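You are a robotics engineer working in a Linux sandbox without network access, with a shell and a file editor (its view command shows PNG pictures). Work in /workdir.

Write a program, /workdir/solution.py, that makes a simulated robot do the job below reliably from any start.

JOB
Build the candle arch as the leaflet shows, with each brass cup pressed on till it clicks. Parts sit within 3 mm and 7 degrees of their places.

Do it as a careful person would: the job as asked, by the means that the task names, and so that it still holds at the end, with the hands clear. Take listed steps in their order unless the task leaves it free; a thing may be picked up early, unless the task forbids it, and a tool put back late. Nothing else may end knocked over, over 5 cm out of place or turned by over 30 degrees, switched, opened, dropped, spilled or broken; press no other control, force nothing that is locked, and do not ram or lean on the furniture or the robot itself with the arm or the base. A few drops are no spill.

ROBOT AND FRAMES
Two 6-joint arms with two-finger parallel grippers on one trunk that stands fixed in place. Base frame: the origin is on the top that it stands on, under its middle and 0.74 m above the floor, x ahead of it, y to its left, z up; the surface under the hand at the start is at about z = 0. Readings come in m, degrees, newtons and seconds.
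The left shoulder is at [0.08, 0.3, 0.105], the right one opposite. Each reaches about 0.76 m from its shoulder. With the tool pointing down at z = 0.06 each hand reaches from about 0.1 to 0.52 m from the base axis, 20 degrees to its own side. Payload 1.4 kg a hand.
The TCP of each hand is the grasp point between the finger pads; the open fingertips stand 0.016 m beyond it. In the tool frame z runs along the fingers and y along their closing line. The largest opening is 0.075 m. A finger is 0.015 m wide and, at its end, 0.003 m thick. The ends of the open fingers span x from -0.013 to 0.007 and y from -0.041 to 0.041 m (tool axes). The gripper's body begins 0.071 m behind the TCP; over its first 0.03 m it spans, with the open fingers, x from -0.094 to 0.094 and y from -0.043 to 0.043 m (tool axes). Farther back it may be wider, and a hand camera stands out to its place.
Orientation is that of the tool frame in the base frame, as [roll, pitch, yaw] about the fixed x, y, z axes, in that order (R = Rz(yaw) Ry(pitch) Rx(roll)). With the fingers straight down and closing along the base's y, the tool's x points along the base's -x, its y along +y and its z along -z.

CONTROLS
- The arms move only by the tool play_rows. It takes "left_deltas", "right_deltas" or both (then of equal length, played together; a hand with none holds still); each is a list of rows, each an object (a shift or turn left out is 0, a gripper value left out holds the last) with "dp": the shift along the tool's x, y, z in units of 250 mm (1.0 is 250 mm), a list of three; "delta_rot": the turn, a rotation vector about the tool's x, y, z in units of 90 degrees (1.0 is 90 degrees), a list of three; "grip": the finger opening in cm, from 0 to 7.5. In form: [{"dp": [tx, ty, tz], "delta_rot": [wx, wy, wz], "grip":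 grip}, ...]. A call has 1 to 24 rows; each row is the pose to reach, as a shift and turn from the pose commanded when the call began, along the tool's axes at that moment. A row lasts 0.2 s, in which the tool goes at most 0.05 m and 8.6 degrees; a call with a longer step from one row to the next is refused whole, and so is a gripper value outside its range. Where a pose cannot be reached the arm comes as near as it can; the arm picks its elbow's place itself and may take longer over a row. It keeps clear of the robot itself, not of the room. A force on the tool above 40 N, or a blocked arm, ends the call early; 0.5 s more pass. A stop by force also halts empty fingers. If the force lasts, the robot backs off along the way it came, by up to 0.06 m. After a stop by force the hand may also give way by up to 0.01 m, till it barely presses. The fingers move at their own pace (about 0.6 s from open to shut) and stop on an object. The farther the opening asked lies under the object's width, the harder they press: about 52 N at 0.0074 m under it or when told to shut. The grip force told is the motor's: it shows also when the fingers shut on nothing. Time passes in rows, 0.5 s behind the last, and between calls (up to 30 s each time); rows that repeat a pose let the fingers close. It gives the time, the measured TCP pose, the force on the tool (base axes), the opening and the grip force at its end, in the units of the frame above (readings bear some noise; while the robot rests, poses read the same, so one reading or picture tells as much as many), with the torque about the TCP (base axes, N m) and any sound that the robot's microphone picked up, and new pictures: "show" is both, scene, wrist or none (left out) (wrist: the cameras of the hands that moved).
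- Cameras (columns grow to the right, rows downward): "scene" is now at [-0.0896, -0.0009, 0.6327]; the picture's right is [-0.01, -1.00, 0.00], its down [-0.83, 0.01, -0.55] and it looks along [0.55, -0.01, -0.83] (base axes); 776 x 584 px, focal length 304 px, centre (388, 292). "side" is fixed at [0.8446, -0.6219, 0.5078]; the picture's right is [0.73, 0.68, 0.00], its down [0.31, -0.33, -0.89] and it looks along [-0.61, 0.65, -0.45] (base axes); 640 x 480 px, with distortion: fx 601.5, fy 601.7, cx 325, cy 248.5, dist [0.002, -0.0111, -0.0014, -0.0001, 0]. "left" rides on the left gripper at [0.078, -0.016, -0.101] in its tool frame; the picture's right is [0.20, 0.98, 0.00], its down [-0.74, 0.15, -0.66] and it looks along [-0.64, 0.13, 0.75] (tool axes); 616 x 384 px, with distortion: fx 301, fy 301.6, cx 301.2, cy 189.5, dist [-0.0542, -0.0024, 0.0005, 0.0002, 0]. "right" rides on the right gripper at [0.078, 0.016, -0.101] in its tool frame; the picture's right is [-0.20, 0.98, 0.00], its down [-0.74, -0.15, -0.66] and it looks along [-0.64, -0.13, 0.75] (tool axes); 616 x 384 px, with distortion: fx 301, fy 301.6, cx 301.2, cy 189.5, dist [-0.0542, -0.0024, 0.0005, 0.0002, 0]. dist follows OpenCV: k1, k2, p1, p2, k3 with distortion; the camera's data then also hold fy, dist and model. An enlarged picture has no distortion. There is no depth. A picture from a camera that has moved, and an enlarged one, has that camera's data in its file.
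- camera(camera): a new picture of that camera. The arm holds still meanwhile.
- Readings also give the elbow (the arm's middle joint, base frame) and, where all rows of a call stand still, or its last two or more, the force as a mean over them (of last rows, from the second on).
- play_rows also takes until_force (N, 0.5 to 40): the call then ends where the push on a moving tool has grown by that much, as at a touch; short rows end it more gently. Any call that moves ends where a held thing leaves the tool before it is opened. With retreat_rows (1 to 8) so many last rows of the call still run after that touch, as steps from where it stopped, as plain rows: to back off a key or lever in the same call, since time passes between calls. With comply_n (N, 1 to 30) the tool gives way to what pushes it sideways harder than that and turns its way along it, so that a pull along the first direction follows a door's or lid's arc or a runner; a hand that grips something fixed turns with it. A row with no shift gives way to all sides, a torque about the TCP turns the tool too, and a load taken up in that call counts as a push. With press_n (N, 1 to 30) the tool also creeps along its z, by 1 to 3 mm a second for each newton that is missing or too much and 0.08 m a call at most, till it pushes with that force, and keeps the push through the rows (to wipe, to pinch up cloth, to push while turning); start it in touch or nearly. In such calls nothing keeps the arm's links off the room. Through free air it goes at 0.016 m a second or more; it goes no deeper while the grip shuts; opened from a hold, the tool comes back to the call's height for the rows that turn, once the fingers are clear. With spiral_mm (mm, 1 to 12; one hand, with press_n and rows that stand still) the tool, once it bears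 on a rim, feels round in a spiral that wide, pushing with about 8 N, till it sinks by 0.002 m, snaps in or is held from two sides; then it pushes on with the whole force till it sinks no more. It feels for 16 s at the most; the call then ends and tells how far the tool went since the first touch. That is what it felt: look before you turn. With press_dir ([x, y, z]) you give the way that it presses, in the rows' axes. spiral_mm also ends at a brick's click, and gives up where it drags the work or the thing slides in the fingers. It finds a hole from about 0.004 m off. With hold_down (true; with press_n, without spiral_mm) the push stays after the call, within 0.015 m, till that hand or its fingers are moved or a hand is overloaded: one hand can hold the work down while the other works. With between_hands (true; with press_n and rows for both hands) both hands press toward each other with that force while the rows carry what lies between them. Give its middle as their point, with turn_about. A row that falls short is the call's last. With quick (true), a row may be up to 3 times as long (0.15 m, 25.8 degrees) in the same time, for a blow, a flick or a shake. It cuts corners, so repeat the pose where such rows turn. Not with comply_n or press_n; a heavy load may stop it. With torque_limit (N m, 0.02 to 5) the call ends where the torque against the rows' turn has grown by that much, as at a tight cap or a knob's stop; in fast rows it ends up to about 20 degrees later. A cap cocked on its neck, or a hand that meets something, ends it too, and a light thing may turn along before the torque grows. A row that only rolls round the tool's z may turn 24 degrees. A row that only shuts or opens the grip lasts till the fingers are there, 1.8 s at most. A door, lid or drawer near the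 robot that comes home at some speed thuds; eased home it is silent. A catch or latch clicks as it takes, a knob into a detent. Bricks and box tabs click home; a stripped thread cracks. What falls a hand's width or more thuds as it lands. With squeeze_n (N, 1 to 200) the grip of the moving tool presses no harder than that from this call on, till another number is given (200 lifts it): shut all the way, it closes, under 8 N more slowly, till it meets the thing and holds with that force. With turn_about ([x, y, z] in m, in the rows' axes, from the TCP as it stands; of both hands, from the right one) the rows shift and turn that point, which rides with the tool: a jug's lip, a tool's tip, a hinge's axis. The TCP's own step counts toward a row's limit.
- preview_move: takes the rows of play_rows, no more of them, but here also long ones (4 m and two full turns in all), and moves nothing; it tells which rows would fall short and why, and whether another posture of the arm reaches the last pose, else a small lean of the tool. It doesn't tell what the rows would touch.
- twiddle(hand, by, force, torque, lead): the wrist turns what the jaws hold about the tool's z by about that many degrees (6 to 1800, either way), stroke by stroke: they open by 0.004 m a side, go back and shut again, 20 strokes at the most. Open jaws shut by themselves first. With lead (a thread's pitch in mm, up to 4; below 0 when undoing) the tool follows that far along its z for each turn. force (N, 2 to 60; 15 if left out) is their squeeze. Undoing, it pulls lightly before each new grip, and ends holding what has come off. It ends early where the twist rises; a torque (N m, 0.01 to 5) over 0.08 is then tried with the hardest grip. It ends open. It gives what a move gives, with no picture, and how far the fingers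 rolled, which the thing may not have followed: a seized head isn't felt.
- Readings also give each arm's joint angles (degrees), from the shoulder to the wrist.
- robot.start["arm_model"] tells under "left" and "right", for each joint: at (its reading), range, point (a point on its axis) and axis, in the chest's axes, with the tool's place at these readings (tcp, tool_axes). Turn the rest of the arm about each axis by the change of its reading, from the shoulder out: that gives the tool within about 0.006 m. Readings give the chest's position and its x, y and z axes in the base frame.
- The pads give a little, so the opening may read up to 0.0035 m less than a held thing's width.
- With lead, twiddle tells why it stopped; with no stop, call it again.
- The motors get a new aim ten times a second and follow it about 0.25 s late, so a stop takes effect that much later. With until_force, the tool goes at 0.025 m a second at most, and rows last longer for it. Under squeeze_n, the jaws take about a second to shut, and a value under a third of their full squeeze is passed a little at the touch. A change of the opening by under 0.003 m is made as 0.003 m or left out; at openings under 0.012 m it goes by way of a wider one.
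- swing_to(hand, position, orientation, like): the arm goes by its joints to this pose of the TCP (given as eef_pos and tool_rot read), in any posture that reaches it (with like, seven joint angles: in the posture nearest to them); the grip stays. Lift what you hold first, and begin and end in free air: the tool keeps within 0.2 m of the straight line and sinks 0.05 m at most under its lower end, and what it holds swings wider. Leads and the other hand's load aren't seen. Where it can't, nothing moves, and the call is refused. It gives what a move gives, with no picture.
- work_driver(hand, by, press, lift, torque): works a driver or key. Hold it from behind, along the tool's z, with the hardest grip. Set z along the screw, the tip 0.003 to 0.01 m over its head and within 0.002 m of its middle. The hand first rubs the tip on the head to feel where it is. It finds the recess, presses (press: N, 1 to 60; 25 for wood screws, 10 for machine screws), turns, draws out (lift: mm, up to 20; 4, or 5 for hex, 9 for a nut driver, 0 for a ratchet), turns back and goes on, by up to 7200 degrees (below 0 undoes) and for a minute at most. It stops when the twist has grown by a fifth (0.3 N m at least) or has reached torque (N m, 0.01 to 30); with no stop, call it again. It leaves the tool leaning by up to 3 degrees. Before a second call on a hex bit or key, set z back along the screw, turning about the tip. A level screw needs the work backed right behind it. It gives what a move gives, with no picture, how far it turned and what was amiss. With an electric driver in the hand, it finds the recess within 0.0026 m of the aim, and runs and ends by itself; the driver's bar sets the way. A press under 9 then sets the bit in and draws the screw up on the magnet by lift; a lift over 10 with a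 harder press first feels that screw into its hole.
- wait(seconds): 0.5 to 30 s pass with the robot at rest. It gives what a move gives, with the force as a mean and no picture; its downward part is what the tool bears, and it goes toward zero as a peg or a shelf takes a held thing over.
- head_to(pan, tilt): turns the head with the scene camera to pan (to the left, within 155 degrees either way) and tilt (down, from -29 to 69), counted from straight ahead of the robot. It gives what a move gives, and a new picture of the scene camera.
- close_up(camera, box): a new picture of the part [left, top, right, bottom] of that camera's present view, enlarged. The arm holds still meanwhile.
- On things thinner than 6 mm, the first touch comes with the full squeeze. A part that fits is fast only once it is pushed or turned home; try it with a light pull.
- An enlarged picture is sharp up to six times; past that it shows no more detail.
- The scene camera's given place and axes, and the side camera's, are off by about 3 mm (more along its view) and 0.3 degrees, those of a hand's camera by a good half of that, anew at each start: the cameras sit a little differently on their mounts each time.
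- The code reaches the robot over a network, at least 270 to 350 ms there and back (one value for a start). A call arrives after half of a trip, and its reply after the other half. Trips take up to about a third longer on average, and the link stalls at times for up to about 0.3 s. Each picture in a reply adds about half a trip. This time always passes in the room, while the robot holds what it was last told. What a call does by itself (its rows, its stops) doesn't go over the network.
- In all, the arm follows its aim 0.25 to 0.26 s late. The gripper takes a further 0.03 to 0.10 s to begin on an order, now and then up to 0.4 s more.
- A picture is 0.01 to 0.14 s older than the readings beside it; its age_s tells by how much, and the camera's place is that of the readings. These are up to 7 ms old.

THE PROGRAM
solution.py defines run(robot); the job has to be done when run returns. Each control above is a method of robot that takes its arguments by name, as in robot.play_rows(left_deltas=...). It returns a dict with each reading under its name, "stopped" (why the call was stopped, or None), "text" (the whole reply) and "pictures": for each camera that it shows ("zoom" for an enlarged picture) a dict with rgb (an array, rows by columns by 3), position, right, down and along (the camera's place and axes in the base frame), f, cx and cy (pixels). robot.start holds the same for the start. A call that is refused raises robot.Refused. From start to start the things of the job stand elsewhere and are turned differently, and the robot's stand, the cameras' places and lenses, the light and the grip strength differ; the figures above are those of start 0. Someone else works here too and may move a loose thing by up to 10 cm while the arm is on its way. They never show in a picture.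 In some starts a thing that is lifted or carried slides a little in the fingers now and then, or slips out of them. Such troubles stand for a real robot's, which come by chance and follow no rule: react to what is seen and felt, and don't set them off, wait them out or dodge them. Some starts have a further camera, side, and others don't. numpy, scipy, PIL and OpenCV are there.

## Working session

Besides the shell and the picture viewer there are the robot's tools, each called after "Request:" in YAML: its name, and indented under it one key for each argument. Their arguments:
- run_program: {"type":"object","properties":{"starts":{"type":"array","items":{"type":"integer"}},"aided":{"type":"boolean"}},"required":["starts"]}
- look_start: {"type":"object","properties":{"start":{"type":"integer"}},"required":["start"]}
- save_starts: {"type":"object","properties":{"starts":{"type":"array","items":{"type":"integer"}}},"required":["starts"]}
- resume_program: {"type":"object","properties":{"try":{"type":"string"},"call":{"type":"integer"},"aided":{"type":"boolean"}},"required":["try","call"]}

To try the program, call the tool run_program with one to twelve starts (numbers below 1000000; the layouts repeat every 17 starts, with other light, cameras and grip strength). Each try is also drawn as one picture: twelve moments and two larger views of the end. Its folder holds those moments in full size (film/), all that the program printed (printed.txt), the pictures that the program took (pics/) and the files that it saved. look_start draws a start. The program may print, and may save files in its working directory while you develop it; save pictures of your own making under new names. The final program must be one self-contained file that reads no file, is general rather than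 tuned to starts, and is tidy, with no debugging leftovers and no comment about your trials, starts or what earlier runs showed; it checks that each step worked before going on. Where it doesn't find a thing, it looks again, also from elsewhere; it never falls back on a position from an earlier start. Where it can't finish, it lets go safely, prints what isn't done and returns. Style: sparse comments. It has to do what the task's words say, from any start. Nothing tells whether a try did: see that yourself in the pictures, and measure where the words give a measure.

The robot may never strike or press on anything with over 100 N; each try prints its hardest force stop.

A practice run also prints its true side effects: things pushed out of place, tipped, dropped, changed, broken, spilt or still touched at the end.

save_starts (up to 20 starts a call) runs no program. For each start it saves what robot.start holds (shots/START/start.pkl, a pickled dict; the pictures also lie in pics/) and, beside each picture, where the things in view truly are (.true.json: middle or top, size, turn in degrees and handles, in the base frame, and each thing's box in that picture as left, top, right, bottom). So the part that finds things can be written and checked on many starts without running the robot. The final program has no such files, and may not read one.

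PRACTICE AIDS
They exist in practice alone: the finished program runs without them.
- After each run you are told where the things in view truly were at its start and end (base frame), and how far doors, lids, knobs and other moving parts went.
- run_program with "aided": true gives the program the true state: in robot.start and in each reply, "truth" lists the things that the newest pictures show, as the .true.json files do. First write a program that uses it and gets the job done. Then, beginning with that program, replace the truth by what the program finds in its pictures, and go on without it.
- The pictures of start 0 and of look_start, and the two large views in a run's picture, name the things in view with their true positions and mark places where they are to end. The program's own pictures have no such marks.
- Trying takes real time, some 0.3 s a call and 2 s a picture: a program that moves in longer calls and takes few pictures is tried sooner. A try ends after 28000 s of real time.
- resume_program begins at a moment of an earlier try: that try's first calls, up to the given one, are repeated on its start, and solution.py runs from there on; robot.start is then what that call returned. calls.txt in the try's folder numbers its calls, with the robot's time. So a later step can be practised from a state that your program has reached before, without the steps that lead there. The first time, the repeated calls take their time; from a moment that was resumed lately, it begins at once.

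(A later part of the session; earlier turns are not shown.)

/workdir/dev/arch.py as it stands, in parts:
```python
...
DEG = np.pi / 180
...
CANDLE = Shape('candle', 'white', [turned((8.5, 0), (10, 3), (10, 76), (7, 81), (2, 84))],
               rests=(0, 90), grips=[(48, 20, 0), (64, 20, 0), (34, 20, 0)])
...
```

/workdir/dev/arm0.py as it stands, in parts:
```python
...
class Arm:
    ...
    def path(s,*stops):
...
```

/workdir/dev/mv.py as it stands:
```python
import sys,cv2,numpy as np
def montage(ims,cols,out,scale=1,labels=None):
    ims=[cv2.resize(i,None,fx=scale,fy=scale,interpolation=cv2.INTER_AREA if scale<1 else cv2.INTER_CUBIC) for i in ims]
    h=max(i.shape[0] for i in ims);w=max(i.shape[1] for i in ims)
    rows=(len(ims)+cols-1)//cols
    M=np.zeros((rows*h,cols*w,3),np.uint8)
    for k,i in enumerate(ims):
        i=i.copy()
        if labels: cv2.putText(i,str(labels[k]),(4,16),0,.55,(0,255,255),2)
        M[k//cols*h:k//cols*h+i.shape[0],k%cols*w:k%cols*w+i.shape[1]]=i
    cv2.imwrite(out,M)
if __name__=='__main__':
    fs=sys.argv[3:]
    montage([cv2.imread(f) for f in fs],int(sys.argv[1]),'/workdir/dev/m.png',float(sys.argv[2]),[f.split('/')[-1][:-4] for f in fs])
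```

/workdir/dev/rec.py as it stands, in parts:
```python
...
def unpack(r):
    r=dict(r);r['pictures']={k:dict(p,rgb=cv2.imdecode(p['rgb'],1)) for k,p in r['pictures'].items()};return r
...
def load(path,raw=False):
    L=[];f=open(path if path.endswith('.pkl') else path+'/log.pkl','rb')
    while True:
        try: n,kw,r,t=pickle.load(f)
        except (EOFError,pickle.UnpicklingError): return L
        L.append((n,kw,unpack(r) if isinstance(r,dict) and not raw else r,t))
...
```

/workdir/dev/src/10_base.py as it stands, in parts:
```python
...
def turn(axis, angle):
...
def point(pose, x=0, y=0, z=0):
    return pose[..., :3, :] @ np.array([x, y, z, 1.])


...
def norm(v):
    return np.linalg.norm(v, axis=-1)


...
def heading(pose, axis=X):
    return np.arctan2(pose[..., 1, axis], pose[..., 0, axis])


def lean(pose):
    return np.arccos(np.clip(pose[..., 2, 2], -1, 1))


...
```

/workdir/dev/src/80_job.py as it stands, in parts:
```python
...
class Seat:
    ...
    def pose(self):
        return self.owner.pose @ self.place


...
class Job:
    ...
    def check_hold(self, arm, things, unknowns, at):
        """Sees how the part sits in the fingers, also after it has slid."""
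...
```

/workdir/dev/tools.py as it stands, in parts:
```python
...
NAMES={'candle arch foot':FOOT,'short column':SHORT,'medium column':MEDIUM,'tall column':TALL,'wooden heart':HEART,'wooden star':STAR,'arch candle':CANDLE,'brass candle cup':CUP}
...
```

View /workdir/dev/m.png

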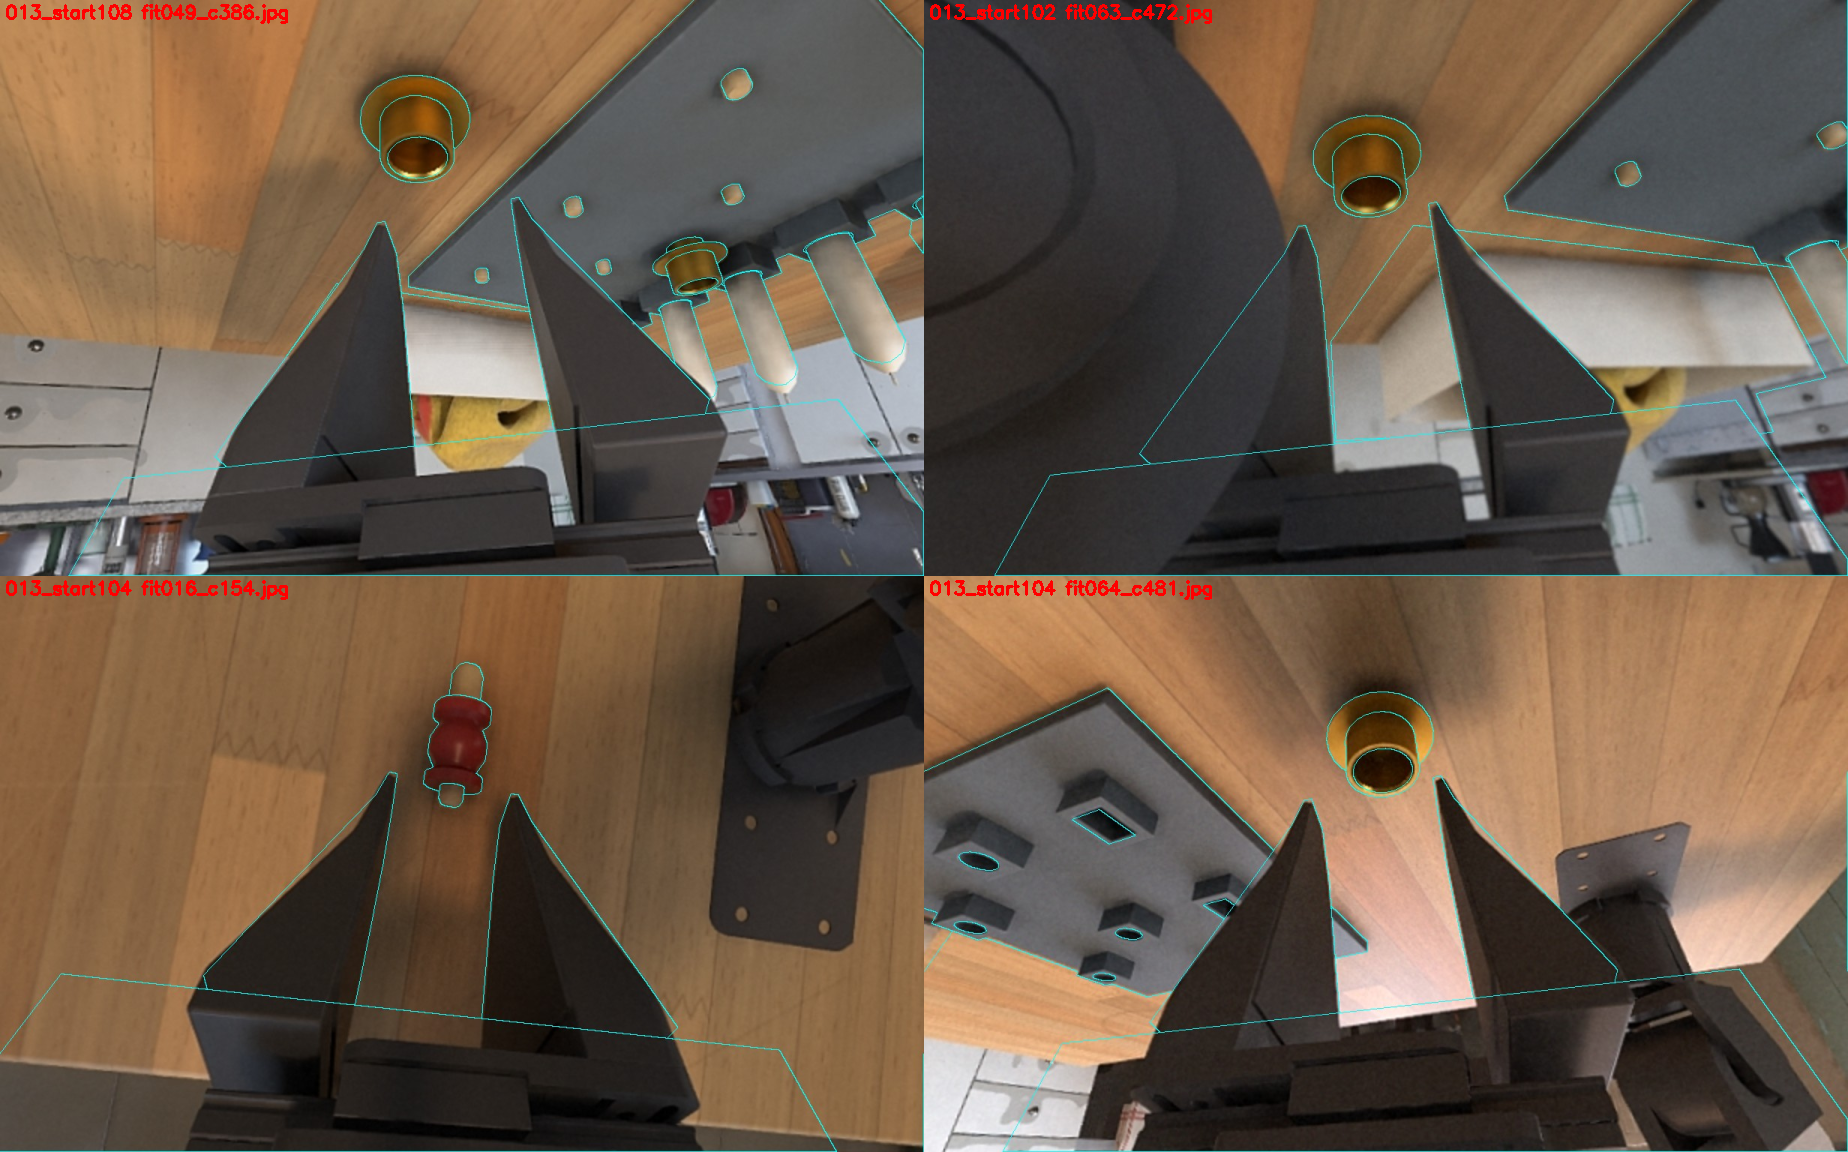

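```bash
cd /workdir && export OMP_NUM_THREADS=1 OPENBLAS_NUM_THREADS=1; sleep 420; cat /tmp/r1.log /tmp/r2.log; for d in /tmp/st/*; do echo $d $(ls $d | tail -1); done; pgrep -f replay.py | wc -l
```

```text
Traceback (most recent call last):
  File "/workdir/dev/replay.py", line 27, in <module>
    A.run(r)
    ~~~~~^^^
  File "/workdir/dev/arch.py", line 1479, in run
    Job(robot).build()
    ~~~~~~~~~~~~~~~~^^
  File "/workdir/dev/arch.py", line 1468, in build
    self.assemble()
    ~~~~~~~~~~~~~^^
  File "/workdir/dev/arch.py", line 1458, in assemble
    self.move(parts, seat)
    ~~~~~~~~~^^^^^^^^^^^^^
  File "/workdir/dev/arch.py", line 1422, in move
    self.pick(arm, parts[k], planner.grasps, g, picks[k][a][1][g])
    ~~~~~~~~~^^^^^^^^^^^^^^^^^^^^^^^^^^^^^^^^^^^^^^^^^^^^^^^^^^^^^
  File "/workdir/dev/replay.py", line 24, in g
    return f(s,*a)
  File "/workdir/dev/arch.py", line 1316, in pick
    self.go(arm, arm.angles(tool @ back))
    ~~~~~~~^^^^^^^^^^^^^^^^^^^^^^^^^^^^^^
  File "/workdir/dev/arch.py", line 1191, in go
    travel(arm, q, self.world.obstacles())
    ~~~~~~^^^^^^^^^^^^^^^^^^^^^^^^^^^^^^^^
  File "/workdir/dev/arch.py", line 1132, in travel
    arm.play(arm.paced(paths[k], np.clip(1.1 * room[k, 1:], 12, 40)))
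    ~~~~~~~~^^^^^^^^^^^^^^^^^^^^^^^^^^^^^^^^^^^^^^^^^^^^^^^^^^^^^^^^^
  File "/workdir/dev/arch.py", line 693, in play
    self.reading = self.robot.play_rows(**{f'{self.hand}_deltas': self.rows(goals[k:k + 24], push)}, **options)
                   ~~~~~~~~~~~~~~~~~~~~^^^^^^^^^^^^^^^^^^^^^^^^^^^^^^^^^^^^^^^^^^^^^^^^^^^^^^^^^^^^^^^^^^^^^^^^
  File "/workdir/dev/replay.py", line 13, in call
    s.n+=1;assert L[s.n][0]==n,(s.n,n,L[s.n][0]);return unpack(L[s.n][2])
                  ^^^^^^^^^^^^
AssertionError: (114, 'play_rows', 'camera')
Traceback (most recent call last):
  File "/workdir/dev/replay.py", line 27, in <module>
    A.run(r)
    ~~~~~^^^
  File "/workdir/dev/arch.py", line 1479, in run
    Job(robot).build()
    ~~~~~~~~~~~~~~~~^^
  File "/workdir/dev/arch.py", line 1468, in build
    self.assemble()
    ~~~~~~~~~~~~~^^
  File "/workdir/dev/arch.py", line 1458, in assemble
    self.move(parts, seat)
    ~~~~~~~~~^^^^^^^^^^^^^
  File "/workdir/dev/arch.py", line 1422, in move
    self.pick(arm, parts[k], planner.grasps, g, picks[k][a][1][g])
    ~~~~~~~~~^^^^^^^^^^^^^^^^^^^^^^^^^^^^^^^^^^^^^^^^^^^^^^^^^^^^^
  File "/workdir/dev/replay.py", line 24, in g
    return f(s,*a)
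  File "/workdir/dev/arch.py", line 1320, in pick
    fit = self.align(arm, [part], [part.error], part.middle)
  File "/workdir/dev/replay.py", line 24, in g
    return f(s,*a)
  File "/workdir/dev/arch.py", line 1287, in align
    view = view or arm.look()
                   ~~~~~~~~^^
  File "/workdir/dev/arch.py", line 752, in look
    picture = self.robot.camera(camera=self.hand)['pictures'][self.hand]
              ~~~~~~~~~~~~~~~~~^^^^^^^^^^^^^^^^^^
  File "/workdir/dev/replay.py", line 13, in call
    s.n+=1;assert L[s.n][0]==n,(s.n,n,L[s.n][0]);return unpack(L[s.n][2])
                  ^^^^^^^^^^^^
AssertionError: (166, 'camera', 'play_rows')
Traceback (most recent call last):
  File "/workdir/dev/replay.py", line 27, in <module>
    A.run(r)
    ~~~~~^^^
  File "/workdir/dev/arch.py", line 1479, in run
    Job(robot).build()
    ~~~~~~~~~~~~~~~~^^
  File "/workdir/dev/arch.py", line 1468, in build
    self.assemble()
    ~~~~~~~~~~~~~^^
  File "/workdir/dev/arch.py", line 1458, in assemble
    self.move(parts, seat)
    ~~~~~~~~~^^^^^^^^^^^^^
  File "/workdir/dev/arch.py", line 1422, in move
    self.pick(arm, parts[k], planner.grasps, g, picks[k][a][1][g])
    ~~~~~~~~~^^^^^^^^^^^^^^^^^^^^^^^^^^^^^^^^^^^^^^^^^^^^^^^^^^^^^
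  File "/workdir/dev/replay.py", line 24, in g
    return f(s,*a)
  File "/workdir/dev/arch.py", line 1316, in pick
    self.go(arm, arm.angles(tool @ back))
    ~~~~~~~^^^^^^^^^^^^^^^^^^^^^^^^^^^^^^
  File "/workdir/dev/arch.py", line 1191, in go
    travel(arm, q, self.world.obstacles())
    ~~~~~~^^^^^^^^^^^^^^^^^^^^^^^^^^^^^^^^
  File "/workdir/dev/arch.py", line 1132, in travel
    arm.play(arm.paced(paths[k], np.clip(1.1 * room[k, 1:], 12, 40)))
    ~~~~~~~~^^^^^^^^^^^^^^^^^^^^^^^^^^^^^^^^^^^^^^^^^^^^^^^^^^^^^^^^^
  File "/workdir/dev/arch.py", line 693, in play
    self.reading = self.robot.play_rows(**{f'{self.hand}_deltas': self.rows(goals[k:k + 24], push)}, **options)
                   ~~~~~~~~~~~~~~~~~~~~^^^^^^^^^^^^^^^^^^^^^^^^^^^^^^^^^^^^^^^^^^^^^^^^^^^^^^^^^^^^^^^^^^^^^^^^
  File "/workdir/dev/replay.py", line 13, in call
    s.n+=1;assert L[s.n][0]==n,(s.n,n,L[s.n][0]);return unpack(L[s.n][2])
                  ^^^^^^^^^^^^
AssertionError: (192, 'play_rows', 'camera')
Traceback (most recent call last):
  File "/workdir/dev/replay.py", line 27, in <module>
    A.run(r)
    ~~~~~^^^
  File "/workdir/dev/arch.py", line 1479, in run
    Job(robot).build()
    ~~~~~~~~~~~~~~~~^^
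  File "/workdir/dev/arch.py", line 1466, in build
    self.free_hands()
    ~~~~~~~~~~~~~~~^^
  File "/workdir/dev/arch.py", line 1432, in free_hands
    reading = self.robot.wait(seconds=1)
  File "/workdir/dev/replay.py", line 13, in call
    s.n+=1;assert L[s.n][0]==n,(s.n,n,L[s.n][0]);return unpack(L[s.n][2])
                  ^^^^^^^^^^^^
AssertionError: (333, 'wait', 'play_rows')
/tmp/st/013_start104 0330_push_home.pkl
/tmp/st/013_start106 0110_pick.pkl
/tmp/st/013_start108 0188_pick.pkl
/tmp/st/013_start109 0348_check_hold.pkl
/tmp/st/013_start110 0694_align.pkl
/tmp/st/013_start113 0502_align.pkl
/tmp/st/013_start117 0165_align.pkl
2
```

```bash
cd /workdir && export OMP_NUM_THREADS=1 OPENBLAS_NUM_THREADS=1; cat > dev/t_hold.py <<'E'
from tools import *
import pickle,os
from rec import unpack
A.print=lambda *a:None
class R:
    def __init__(s,r): s.r=r
    def camera(s,**k): return s.r
for run in sys.argv[1:]:
    L=load('runs/'+run,raw=True)
    for f in sorted(glob.glob(f'/tmp/st/{run}/*check_hold.pkl')):
        n=int(os.path.basename(f)[:4]);job,arm,things,unk,at=pickle.load(open(f,'rb'))
        if L[n+1][0]!='camera': continue
        r=unpack(L[n+1][2]);job.robot=arm.robot=R(r);load_=arm.load
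        T=[t for t in r['truth'] if NAMES[t['name']] is load_.shape and t['centre'][2]>.05];F=[t for t in r['truth'] if 'foot' in t['name']]
        h0=arm.hold.local;fit=job.check_hold(arm,things,unk,at);post=load_.pose;h1=arm.hold.local
        prior=arm.hold.parent.pose@h0@load_.local
        H=44 if load_.shape is CANDLE else load_.shape.height/2
        if not T or not F: continue
        off=np.array(F[0]['centre'])*1000-point(job.foot.pose,z=14)
        t=min(T,key=lambda t:norm(np.array(t['centre'])*1000-point(post,z=H)));c=np.array(t['centre'])*1000-off
        if norm(c-point(post,z=H))>25: continue
        Rm=turn(Z,heading(arm.tool,Y)-np.pi/2)[:3,:3]
        print(run[-3:],n+1,load_.shape.name[:6].ljust(6),'true-prior',((c-point(prior,z=H))@Rm).round(1),'true-fit',((c-point(post,z=H))@Rm).round(1),'tilt',t['tilt'],round(lean(prior)/DEG),round(lean(post)/DEG),'tool',round(180-lean(arm.tool)/DEG),flush=True)
E
pkill -f replay.py; python3 dev/t_hold.py 013_start110 013_start106 013_start117 > /tmp/a.txt & python3 dev/t_hold.py 013_start113 013_start104 > /tmp/b.txt; wait; cat /tmp/a.txt /tmp/b.txt | sed -E 's/ +/ /g;s/true-//g'
```

```text
110 48 star prior [-0.4 -0.2 1.6] fit [-0.7 -0.2 1.4] tilt 0 0 1 tool 8
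110 67 heart prior [ 1.1 -0.9 0.5] fit [ 0.5 -0.8 0. ] tilt 0 0 0 tool 8
110 88 heart prior [-0.5 -0.5 1.8] fit [-0.2 -0.6 2. ] tilt 0 0 1 tool 7
110 104 short prior [0.5 0.3 0.8] fit [0. 0.1 0.6] tilt 0 0 1 tool 15
110 108 short prior [-1.1 -0.3 1.1] fit [-1.5 -0.3 1.3] tilt 1 0 0 tool 14
110 129 short prior [-2.1 -0.5 1.9] fit [-2.1 -0.4 1.4] tilt 0 0 0 tool 15
110 151 short prior [ 0.7 -0.4 0.9] fit [ 0.4 -0.5 0.2] tilt 1 0 1 tool 8
110 168 medium prior [ 0.3 -1.3 0.1] fit [ 0.6 -1.3 0. ] tilt 0 0 0 tool 15
110 184 medium prior [ 0.4 -1. 0.2] fit [ 0.6 -1.1 -0.1] tilt 1 0 1 tool 15
110 190 medium prior [ 0.5 -0.7 0. ] fit [ 0.6 -0.8 -0.1] tilt 0 0 0 tool 15
110 208 tall c prior [-0.1 -0.2 0.4] fit [-0. -0.4 0.6] tilt 0 0 1 tool 15
110 268 cup prior [ 0.1 -0.6 0.9] fit [-0.4 -0.7 0.7] tilt 2 0 1 tool 22
110 286 cup prior [0.5 0.2 0.9] fit [0.7 0.1 0.3] tilt 1 0 0 tool 45
110 326 candle prior [-1.5 1.6 0.1] fit [-1.1 1.6 0.2] tilt 2 2 2 tool 23
110 344 candle prior [0.1 0.7 0.7] fit [ 0.4 0.9 -0.4] tilt 1 0 1 tool 22
110 349 candle prior [ 0.3 1. -0.1] fit [ 0.4 0.9 -2.7] tilt 1 0 3 tool 23
110 369 candle prior [0.6 0.5 0.2] fit [ 0.9 0.5 -0.4] tilt 1 2 2 tool 23
110 386 candle prior [-0.9 0.3 2.2] fit [-0.1 0.6 4.6] tilt 1 1 7 tool 22
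110 395 candle prior [0.2 0.2 5.3] fit [0.4 0.2 5.2] tilt 6 1 2 tool 17
110 406 candle prior [0.5 0.4 5. ] fit [0.4 0.3 5.2] tilt 6 1 2 tool 16
110 417 candle prior [ 0.2 -0.1 5.6] fit [ 0.4 -0.1 5.7] tilt 6 1 2 tool 16
110 429 candle prior [0.6 1.2 5.2] fit [0.8 1.2 5.7] tilt 8 2 2 tool 15
110 444 candle prior [1.6 0.7 5.5] fit [1.9 0.7 6.2] tilt 9 0 1 tool 14
110 501 candle prior [-1.4 0.1 2.1] fit [-1.6 0.2 1.7] tilt 1 1 2 tool 23
110 513 candle prior [-0.2 0.3 4.1] fit [-0.1 0.3 4.2] tilt 5 1 1 tool 17
110 523 candle prior [-0.4 0.2 5.1] fit [0. 0.2 5.9] tilt 8 1 0 tool 16
110 532 candle prior [0.5 0.4 6.1] fit [0.7 0.4 7.3] tilt 9 2 3 tool 16
110 543 candle prior [0. 0.3 8.1] fit [0.9 0.2 7.4] tilt 14 1 3 tool 15
110 556 candle prior [1.1 1.4 6.4] fit [1.6 1.4 7.3] tilt 13 0 0 tool 18
110 587 candle prior [ 0.1 0. -0. ] fit [-0. 0. -0.8] tilt 0 1 0 tool 22
110 622 candle prior [-1.4 0.4 0.1] fit [-0. 0.4 -0.2] tilt 90 90 91 tool 8
110 658 candle prior [-0. 0.5 -1.8] fit [ 0.4 0.7 -0.5] tilt 2 2 2 tool 60
110 674 candle prior [-1.7 0.1 -0.6] fit [-1.3 0.4 -0.6] tilt 90 90 90 tool 30
110 687 candle prior [-0.8 0.5 1.4] fit [-0.7 0.8 1.4] tilt 1 1 2 tool 59
106 47 star prior [-0.6 -0.2 1. ] fit [-1.2 -0.7 1.9] tilt 0 0 0 tool 8
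106 52 star prior [-1.2 -0.4 1.9] fit [-1.9 -0.5 2.6] tilt 1 0 1 tool 8
106 56 star prior [-2.1 -1.1 2.3] fit [-2.6 -1.1 2.7] tilt 1 0 0 tool 9
106 65 star prior [-7.8 -1.2 6.3] fit [-3.5 -1. 3.6] tilt 19 0 20 tool 9
106 75 star prior [-4.2 -0.9 2.6] fit [-3.2 -0.8 2.1] tilt 0 0 2 tool 29
106 82 star prior [-3.4 -0.1 1.4] fit [-3.3 -0.2 1.2] tilt 2 0 1 tool 31
106 103 star prior [-0.4 0.6 1.8] fit [-0.8 0.5 0.9] tilt 1 0 1 tool 15
117 53 star prior [-1.4 -0.6 0.2] fit [-1.6 -0.4 0.4] tilt 0 0 0 tool 22
117 75 heart prior [-0.8 -0.1 1.6] fit [-1. -0. 0.7] tilt 0 0 0 tool 15
117 82 heart prior [-1.3 -0.3 0. ] fit [-1.3 -0.3 0.1] tilt 0 0 0 tool 15
117 87 heart prior [-1.1 -0.6 -0.2] fit [-1.1 -0.6 -0.3] tilt 0 0 0 tool 15
117 110 heart prior [-0.4 -1. 1. ] fit [-0.9 -0.9 -0.3] tilt 0 0 0 tool 38
117 133 short prior [-1.4 -0.5 1.7] fit [-1.4 -0.6 0.2] tilt 1 0 1 tool 15
117 155 short prior [-3. -0.5 1.4] fit [-2.4 -0.1 0.9] tilt 1 0 1 tool 38
113 89 star prior [-2.2 0.3 3.2] fit [-2. 0. 2.7] tilt 0 0 1 tool 8
113 93 star prior [-1.8 0.8 2.1] fit [-1.7 0.8 2.1] tilt 1 0 0 tool 8
113 110 heart prior [-0.1 1.2 1.8] fit [-0.6 1. 0.3] tilt 0 0 0 tool 15
113 129 heart prior [-0.9 0.4 1.2] fit [-1.3 0.3 0.2] tilt 0 0 0 tool 7
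113 148 short prior [2.1 2.6 1.3] fit [ 1.7 2.5 -1.3] tilt 1 1 1 tool 15
113 154 short prior [ 1.8 2.7 -1.2] fit [ 1.8 2.7 -1.3] tilt 0 0 0 tool 15
113 158 short prior [ 1.8 -0.8 -0.9] fit [ 1.8 -0.9 -0.8] tilt 0 1 1 tool 16
113 179 short prior [0. 1.2 0.2] fit [ 0.1 0.7 -0.3] tilt 1 0 0 tool 15
113 186 short prior [ 1. 0.5 -0.3] fit [ 1. 0.4 -0.3] tilt 0 0 0 tool 16
113 209 short prior [-1.1 0.6 0.9] fit [-0.7 0.2 0.9] tilt 1 1 1 tool 22
113 214 short prior [-0.8 0.1 1.2] fit [-0.7 -0. 1.2] tilt 1 0 1 tool 23
113 233 medium prior [-0.1 0.4 1.8] fit [-0.3 0.3 0.4] tilt 0 0 1 tool 8
113 250 medium prior [0.1 0.1 0.2] fit [ 0.1 -0.3 -0. ] tilt 0 0 0 tool 15
113 269 tall c prior [ 0.5 0.3 -0.8] fit [ 0.6 0. -0.1] tilt 0 0 1 tool 15
113 285 cup prior [-0.4 0.2 -0.3] fit [-0.3 0. 0.4] tilt 0 0 1 tool 15
113 289 cup prior [-0.1 0.2 0.1] fit [-0.2 0.2 -0.1] tilt 2 1 2 tool 14
113 295 cup prior [-1. -0.1 -0.3] fit [-0.7 -0.1 -0.8] tilt 2 2 2 tool 13
113 301 cup prior [-0.6 0.1 -0.4] fit [-0.6 0.2 -0.7] tilt 3 1 2 tool 12
113 306 cup prior [ 0. 0.4 -1.2] fit [-0.1 0.4 -1. ] tilt 4 2 2 tool 11
113 313 cup prior [-0.7 -1.4 0. ] fit [-0.1 -1.6 -1.1] tilt 4 0 1 tool 11
113 334 cup prior [-0. -0.4 0.7] fit [-0.6 -0.6 0.2] tilt 2 2 2 tool 14
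113 351 cup prior [0.2 0.5 1.2] fit [0.8 0.5 0. ] tilt 5 0 1 tool 8
104 55 star prior [-0. -0.7 0.3] fit [-0.4 -0.8 0.1] tilt 0 0 1 tool 23
104 75 heart prior [ 1. -0.5 0.7] fit [ 0.5 -0.5 -0. ] tilt 1 1 1 tool 16
104 82 heart prior [0.1 0. 0.3] fit [-0.1 0. 0.4] tilt 1 0 0 tool 15
104 106 heart prior [ 0.6 -0.8 1.6] fit [-0.2 -0.8 -0.4] tilt 0 0 1 tool 38
104 126 short prior [ 0.6 -0.4 0.9] fit [ 0.6 -0.4 -1. ] tilt 1 1 1 tool 16
104 148 short prior [-0.1 -0.3 0.6] fit [-0. -0.5 0.2] tilt 89 90 93 tool 22
104 190 short prior [-2.2 0.3 0.6] fit [-2.5 -0.1 0.4] tilt 1 1 2 tool 59
104 196 short prior [-2.9 -0.2 -0.4] fit [-2.8 -0.3 -0.3] tilt 3 2 1 tool 63
104 215 medium prior [-0.3 -0. 1.8] fit [-0.5 0.1 0.7] tilt 1 1 1 tool 23
104 237 medium prior [0.4 0.1 0.1] fit [ 0.6 0.1 -0.7] tilt 1 0 1 tool 23
104 256 tall c prior [-0.7 -0.2 0.6] fit [-0.7 -0.1 0.3] tilt 0 0 1 tool 30
104 329 cup prior [ 1.4 -0.8 -0.4] fit [ 0.3 -0.8 -1. ] tilt 0 0 1 tool 15
```

```bash
cd /workdir; wc -l dev/src/*.py
```

```text
  128 dev/src/10_base.py
  182 dev/src/20_things.py
  154 dev/src/30_view.py
  105 dev/src/40_fit.py
  183 dev/src/50_arm.py
  236 dev/src/60_world.py
  132 dev/src/70_plan.py
  345 dev/src/80_job.py
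 1465 total
```

```bash
cd /workdir; cat dev/src/10_base.py dev/src/20_things.py
```

```text
"""Builds the candle arch. Lengths are in mm, angles in radians, poses are 4x4 matrices."""
import cv2
import numpy as np
from scipy.spatial.transform import Rotation

DEG = np.pi / 180
X, Y, Z = range(3)


class Trouble(Exception):
    """A step that did not work out."""


# ---------------------------------------------------------------- poses

def turn(axis, angle):
    angle = np.asarray(angle, float)
    pose = np.tile(np.eye(4), angle.shape + (1, 1))
    i, j = (axis + 1) % 3, (axis + 2) % 3
    pose[..., i, i] = pose[..., j, j] = np.cos(angle)
    pose[..., j, i] = np.sin(angle)
    pose[..., i, j] = -np.sin(angle)
    return pose


def shift(x=0, y=0, z=0):
    place = np.stack(np.broadcast_arrays(x, y, z), -1)
    pose = np.tile(np.eye(4), place.shape[:-1] + (1, 1))
    pose[..., :3, 3] = place
    return pose


def frame(axes, place):
    pose = shift(*place)
    u, _, v = np.linalg.svd(axes)
    pose[:3, :3] = u @ v
    return pose


def inverse(pose):
    return np.linalg.inv(pose)


def carry(pose, points):
    return np.asarray(points) @ np.swapaxes(pose[..., :3, :3], -1, -2) + pose[..., None, :3, 3]


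def point(pose, x=0, y=0, z=0):
    return pose[..., :3, :] @ np.array([x, y, z, 1.])


def nudged(pose, step):
    """The pose shifted by step[:3] and turned by step[3:] about its own origin, in outer axes."""
    pose = pose.copy()
    pose[:3, :3] = cv2.Rodrigues(np.array(step[3:], float))[0] @ pose[:3, :3]
    pose[:3, 3] += step[:3]
    return pose


def offset(a, b):
    """The step that nudges pose a to pose b."""
    spin = Rotation.from_matrix(b[..., :3, :3] @ np.swapaxes(a[..., :3, :3], -1, -2)).as_rotvec()
    return np.concatenate([b[..., :3, 3] - a[..., :3, 3], spin], -1)


def norm(v):
    return np.linalg.norm(v, axis=-1)


def unit(v):
    return v / (norm(v)[..., None] + 1e-12)


def grid(*axes):
    return [a.ravel() for a in np.meshgrid(*axes, indexing='ij')]


def heading(pose, axis=X):
    return np.arctan2(pose[..., 1, axis], pose[..., 0, axis])


def lean(pose):
    return np.arccos(np.clip(pose[..., 2, 2], -1, 1))


def raised(pose, height):
    return shift(z=height) @ pose


# ---------------------------------------------------------------- kinematics, in the frame of an arm's base

JOINT_AXES = (Z, Y, Y, Y, Z, X)
LINKS = ((0, 0, 0), (20, 0, 104.9), (0, 0, 264), (245, 0, 60), (74, 0, 0), (0, 0, 0))
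FLANGE = shift(166.3, 0, -44) @ turn(Y, 90 * DEG)
LIMITS = np.array([[-147, -87, -68, -88, -88, -118], [147, 117, 83, 88, 88, 118]]) * DEG
DOWN = turn(Y, np.pi)


def chain(q):
    """Frames of the six joints and of the tool."""
    frames, pose = [], np.eye(4)
    for j, link in enumerate(LINKS):
        pose = pose @ shift(*link) @ turn(JOINT_AXES[j], q[..., j])
        frames.append(pose)
    return frames + [pose @ FLANGE]


def solve(tool):
    """Joint angles for tool poses; nan where the wrist is out of reach."""
    wrist = tool @ inverse(FLANGE)
    x, y, z = np.moveaxis(wrist[..., :3, 3], -1, 0)
    yaw = np.arctan2(y, x)
    w = turn(Z, -yaw) @ wrist
    pitch = np.arctan2(-w[..., 2, 0], w[..., 0, 0])
    out = np.hypot(x, y) - LINKS[1][0] - LINKS[4][0] * np.cos(pitch)
    up = z - LINKS[1][2] + LINKS[4][0] * np.sin(pitch)
    upper, fore, span = LINKS[2][2], np.hypot(LINKS[3][0], LINKS[3][2]), np.hypot(out, up)
    with np.errstate(invalid='ignore'):
        shoulder = np.arctan2(out, up) - np.arccos((upper ** 2 + span ** 2 - fore ** 2) / (2 * upper * span))
        elbow = np.arccos((span ** 2 - upper ** 2 - fore ** 2) / (2 * upper * fore))
    elbow = elbow - np.arctan2(LINKS[3][0], LINKS[3][2])
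    return np.stack([yaw, shoulder, elbow, pitch - shoulder - elbow, np.arcsin(np.clip(w[..., 1, 0], -1, 1)),
                     np.arctan2(-w[..., 1, 2], w[..., 1, 1])], -1)


def jacobian(frames, at):
    """How a point on the tool moves with each joint."""
    return np.array([np.cross(f[:3, axis], at - f[:3, 3]) for f, axis in zip(frames, JOINT_AXES)]).T
# ---------------------------------------------------------------- shapes

def turned(*profile, x=0, y=0):
    a = np.arange(24) * 15 * DEG
    return np.vstack([np.c_[x + r * np.cos(a), y + r * np.sin(a), np.full(24, z)] for r, z in profile])


def block(x, y, length, width, *heights):
    u, v, z = grid(np.linspace(-.5, .5, 2 + int(length // 40)), np.linspace(-.5, .5, 2 + int(width // 40)), heights)
    return np.c_[x + u * length, y + v * width, z]


def plate(outline):
    return np.array([(x, y, z) for x, z in outline for y in (-6, 6)], float)


def solid(points):
    """Middle, half sizes and corner radius of the box or cylinder around the points."""
    middle, half = (points.max(0) + points.min(0)) / 2, np.ptp(points, axis=0) / 2
    radius = half[0] * (norm((points - middle)[:, :2]).max() < half[0] + .1)
    return middle, half - (radius, radius, 0), radius


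class Shape:
    """Convex pieces, each with a colour. Flat pieces hide nothing.

    A part can rest at the tilts in `rests`, and be gripped at each (height, width, spin) in `grips`.
    """

    def __init__(self, name, colour, pieces, flat=(), rests=(), grips=(), spins=36):
        self.name, self.colour, self.flat = name, colour, len(flat)
        self.pieces = list(flat) + [piece if isinstance(piece, tuple) else (colour, piece) for piece in pieces]
        self.points = np.vstack([points for _, points in self.pieces])
        self.height = self.points[:, 2].max()
        self.size = norm(self.points - (0, 0, self.height / 2)).max()
        self.solids = [solid(points) for colour, points in self.pieces if colour not in ('hole', 'bore')]
        self.balls = np.array([(*middle[:2], z, half[:2].max() + radius) for middle, half, radius in self.solids
                               for z in np.linspace(middle[2] - half[2], middle[2] + half[2], 2 + int(half[2] / 8))])
        self.rests, self.grips = np.array(rests) * DEG, grips
        self.spins = turn(Z, np.arange(spins) * 2 * np.pi / spins)


def column(name, n, heights):
    return Shape(f'{name} column', 'red', [('beech', turned((4.5, 0), (6, 3), (6, 16))),
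                                           turned((11, 16), (11, 20.5), (7.8, 22.5)),
                                           turned((7.8, 22.5), (11, 29), (11, n - 19), (7.8, n - 13)),
                                           turned((7.8, n - 13), (11, n - 11), (11, n - 7)),
                                           ('beech', turned((4.5, n - 7), (4.5, n - 2), (3.2, n)))],
                 rests=(0, 90), grips=[(height, 22, 0) for height in heights])


def star_pieces():
    a = np.arange(12) * 36 * DEG
    r = np.where(np.arange(12) % 2, 12, 24)
    rim = np.c_[r * np.sin(a), 38 + r * np.cos(a)]
    return [TAB, plate([(-3.8, 16), (3.8, 16), (-3.8, 28), (3.8, 28)])] + \
        [plate([(0, 38), *rim[k:k + 3]]) for k in range(1, 10, 2)]


def heart_pieces():
    a = np.arange(16) * 22.5 * DEG
    lobe = [(0, 18), (8, 18), *np.c_[10.5 + 10.5 * np.cos(a), 41.5 + 10.5 * np.sin(a)]]
    return [TAB, plate([(-8, 16), (8, 16), (-8, 20), (8, 20)]), plate(lobe), plate(lobe) * (-1, 1, 1)]


TAB = np.vstack([block(0, 0, 13, 9, 0), block(0, 0, 16, 12, 3, 16)])
SHORT, MEDIUM, TALL = column('short', 54, (33, 39)), column('medium', 78, (45, 57, 34)), column('tall', 104, (62, 82, 42))
STAR = Shape('star', 'yellow', star_pieces(), rests=(0, 90), grips=[(36, 12, 0), (45.4, 45.7, 90)], spins=2)
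HEART = Shape('heart', 'white', heart_pieces(), rests=(0, 90), grips=[(33, 12, 0), (41.5, 42, 90)], spins=2)
CUP = Shape('cup', 'brass', [('wall', turned((10, 0), (10, 9))), turned((20, 9), (20, 10.5)),
                             ('wall', turned((13, 10.5), (13, 27))), ('bore', turned((10.5, 27)))],
            rests=(0, 48, 113, 180), grips=[(20, 26, 0), (22.5, 26, 0), (2.5, 20, 0)])
CANDLE = Shape('candle', 'white', [turned((8.5, 0), (10, 3), (10, 76), (7, 81), (2, 84))],
               rests=(0, 90), grips=[(48, 20, 0), (64, 20, 0), (34, 20, 0)])
KIT = {STAR: 1, HEART: 2, SHORT: 2, MEDIUM: 2, TALL: 1, CUP: 5, CANDLE: 5}

FOOT_TOP, TRAY_TOP = 28, 8
HOLES = [(x, 17) for x in (-120, 120, -60, 60, 0)]
SLOTS = [(x, -27) for x in (0, -90, 90)]
FOOT = Shape('foot', 'green', [], [('green', block(0, 0, 310, 90, 3, FOOT_TOP))]
             + [('hole', turned((6.2, FOOT_TOP), x=x, y=y)) for x, y in HOLES]
             + [('hole', block(x, y, 16.6, 12.6, FOOT_TOP)) for x, y in SLOTS])

COLUMN_HOLDERS = [(0, 0), (-85, 0), (85, 0), (-45, 68), (45, 68)]
PLATE_HOLDERS = [(-80, -68), (0, -68), (80, -68)]
CANDLE_HOLDERS = [(x, 70) for x in (-96, -48, 0, 48, 96)]
CUP_PEGS = [(-42, -5), (42, -5), (-82, -72), (0, -72), (82, -72)]
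SLAB = [('slate', block(0, 0, 240, 210, 0, TRAY_TOP))]
WOOD_TRAY = Shape('wood tray', 'slate', [
    piece for x, y in COLUMN_HOLDERS for piece in (block(x, y, 24, 24, 8, 21), ('hole', turned((7, 21), x=x, y=y)))] + [
    piece for x, y in PLATE_HOLDERS for piece in (block(x, y, 28, 24, 8, 21), ('hole', block(x, y, 18, 14, 21)))], SLAB)
CANDLE_TRAY = Shape('candle tray', 'slate', [
    piece for x, y in CANDLE_HOLDERS for piece in (block(x, y, 32, 32, 8, 25), ('hole', turned((11, 25), x=x, y=y)))] + [
    ('beech', turned((4, 8), (4, 14), (3, 15), x=x, y=y)) for x, y in CUP_PEGS], SLAB)
STOCK = {WOOD_TRAY: list(zip((HEART, STAR, HEART, TALL), PLATE_HOLDERS + COLUMN_HOLDERS)),
         CANDLE_TRAY: [(CANDLE, holder) for holder in CANDLE_HOLDERS]}

LEAFLET_LEAN = turn(Y, 32 * DEG)
LEAFLET = Shape('leaflet', 'other', [block(14, 0, 36, 435, -4, 150, 308)])
BASKET = Shape('basket', 'other', [block(0, 0, 274, 178, 0, 80), block(0, 0, 210, 130, 80, 108)])
POLE = Shape('pole', 'robot', [turned((25, 0), (25, 320)), turned((55, -10), (55, 40))])
PLINTH = Shape('plinth', 'robot', [turned((42, 0), (42, 145)), block(0, 0, 76, 204, 0, 6)])
UPPER_ARM = Shape('upper arm', 'robot', [block(0, 0, 76, 76, -30, 130, 300)])
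PALM = Shape('palm', 'robot', [block(-42, 0, 102, 120, -60, -110)])
FINGER_CUTS = [[(x, y, z) for x in (back, 8.1) for y in (inner, outer)] for z, inner, outer, back in (
    (13.6, -.45, 1.75, -3.9), (1.6, -.25, 3.9, -15.8), (-13.9, .55, 6.7, -29.5), (-48, 3.4, 21, -63), (-57, 3.2, 24, -69))]
FINGERS = {side: Shape('finger', 'robot', [np.vstack(FINGER_CUTS[k:k + 3]) * (1, side, 1) for k in range(3)]) for side in (1, -1)}


# ---------------------------------------------------------------- things

class Unknown:
    """Small errors to be estimated, with their expected sizes."""

    def __init__(self, *sigma):
        self.sigma = np.array(sigma, float)
        self.value = np.zeros(len(sigma))


def wobble(side, up, tip, spin):
    return Unknown(side, side, up, tip * DEG, tip * DEG, spin * DEG)


class Body:
    """A pose, given in the frame of its parent, with an error that may be estimated."""

    def __init__(self, base, error=None, parent=None):
        self.put(base, error, parent)

    def put(self, base, error=None, parent=None):
        self.base, self.error, self.parent = base, error or wobble(0, 0, 0, 0), parent

    def expect(self, error):
        """Keeps the present estimate, with a fresh error."""
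        self.put(self.local, error, self.parent)

    @property
    def local(self):
        return nudged(self.base, self.error.value)

    @property
    def pose(self):
        return self.parent.pose @ self.local if self.parent else self.local

    @property
    def unknowns(self):
        return [self.error] + (self.parent.unknowns if self.parent else [])


class Thing(Body):
    """A shape at a pose. Its lowest `sunk` mm are hidden in a seat."""

    def __init__(self, shape, base, error=None, parent=None, sunk=0):
        super().__init__(base, error, parent)
        self.shape, self.sunk = shape, sunk

    @property
    def middle(self):
        return point(self.pose, z=self.shape.height / 2)

    @property
    def top(self):
        return carry(self.pose, self.shape.points)[:, 2].max()


def clearance(balls, things, far=40):
    """For each row of balls (x, y, z, radius), the least distance to the things."""
    flat, room = balls.reshape(-1, 4), np.full(balls[..., 0].size, float(far))
    for thing in things:
        low = np.flatnonzero(flat[:, 2] - flat[:, 3] < thing.top + far)
        near = low[norm(flat[low, :3] - thing.middle) < thing.shape.size + flat[low, 3] + far]
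        local = carry(inverse(thing.pose), flat[near, :3])
        for middle, half, radius in thing.shape.solids if len(near) else ():
            x, y, z = (abs(local - middle) - half).T
            side = np.hypot(np.maximum(x, 0), np.maximum(y, 0)) - radius
            room[near] = np.minimum(room[near], np.hypot(np.maximum(side, 0), np.maximum(z, 0)) - flat[near, 3])
    return room.reshape(balls.shape[:-1]).min(-1)


def carry_balls(pose, balls):
    centres = carry(pose, balls[..., :3])
    return np.concatenate([centres, np.broadcast_to(balls[..., 3:], centres.shape[:-1] + (1,))], -1)
```

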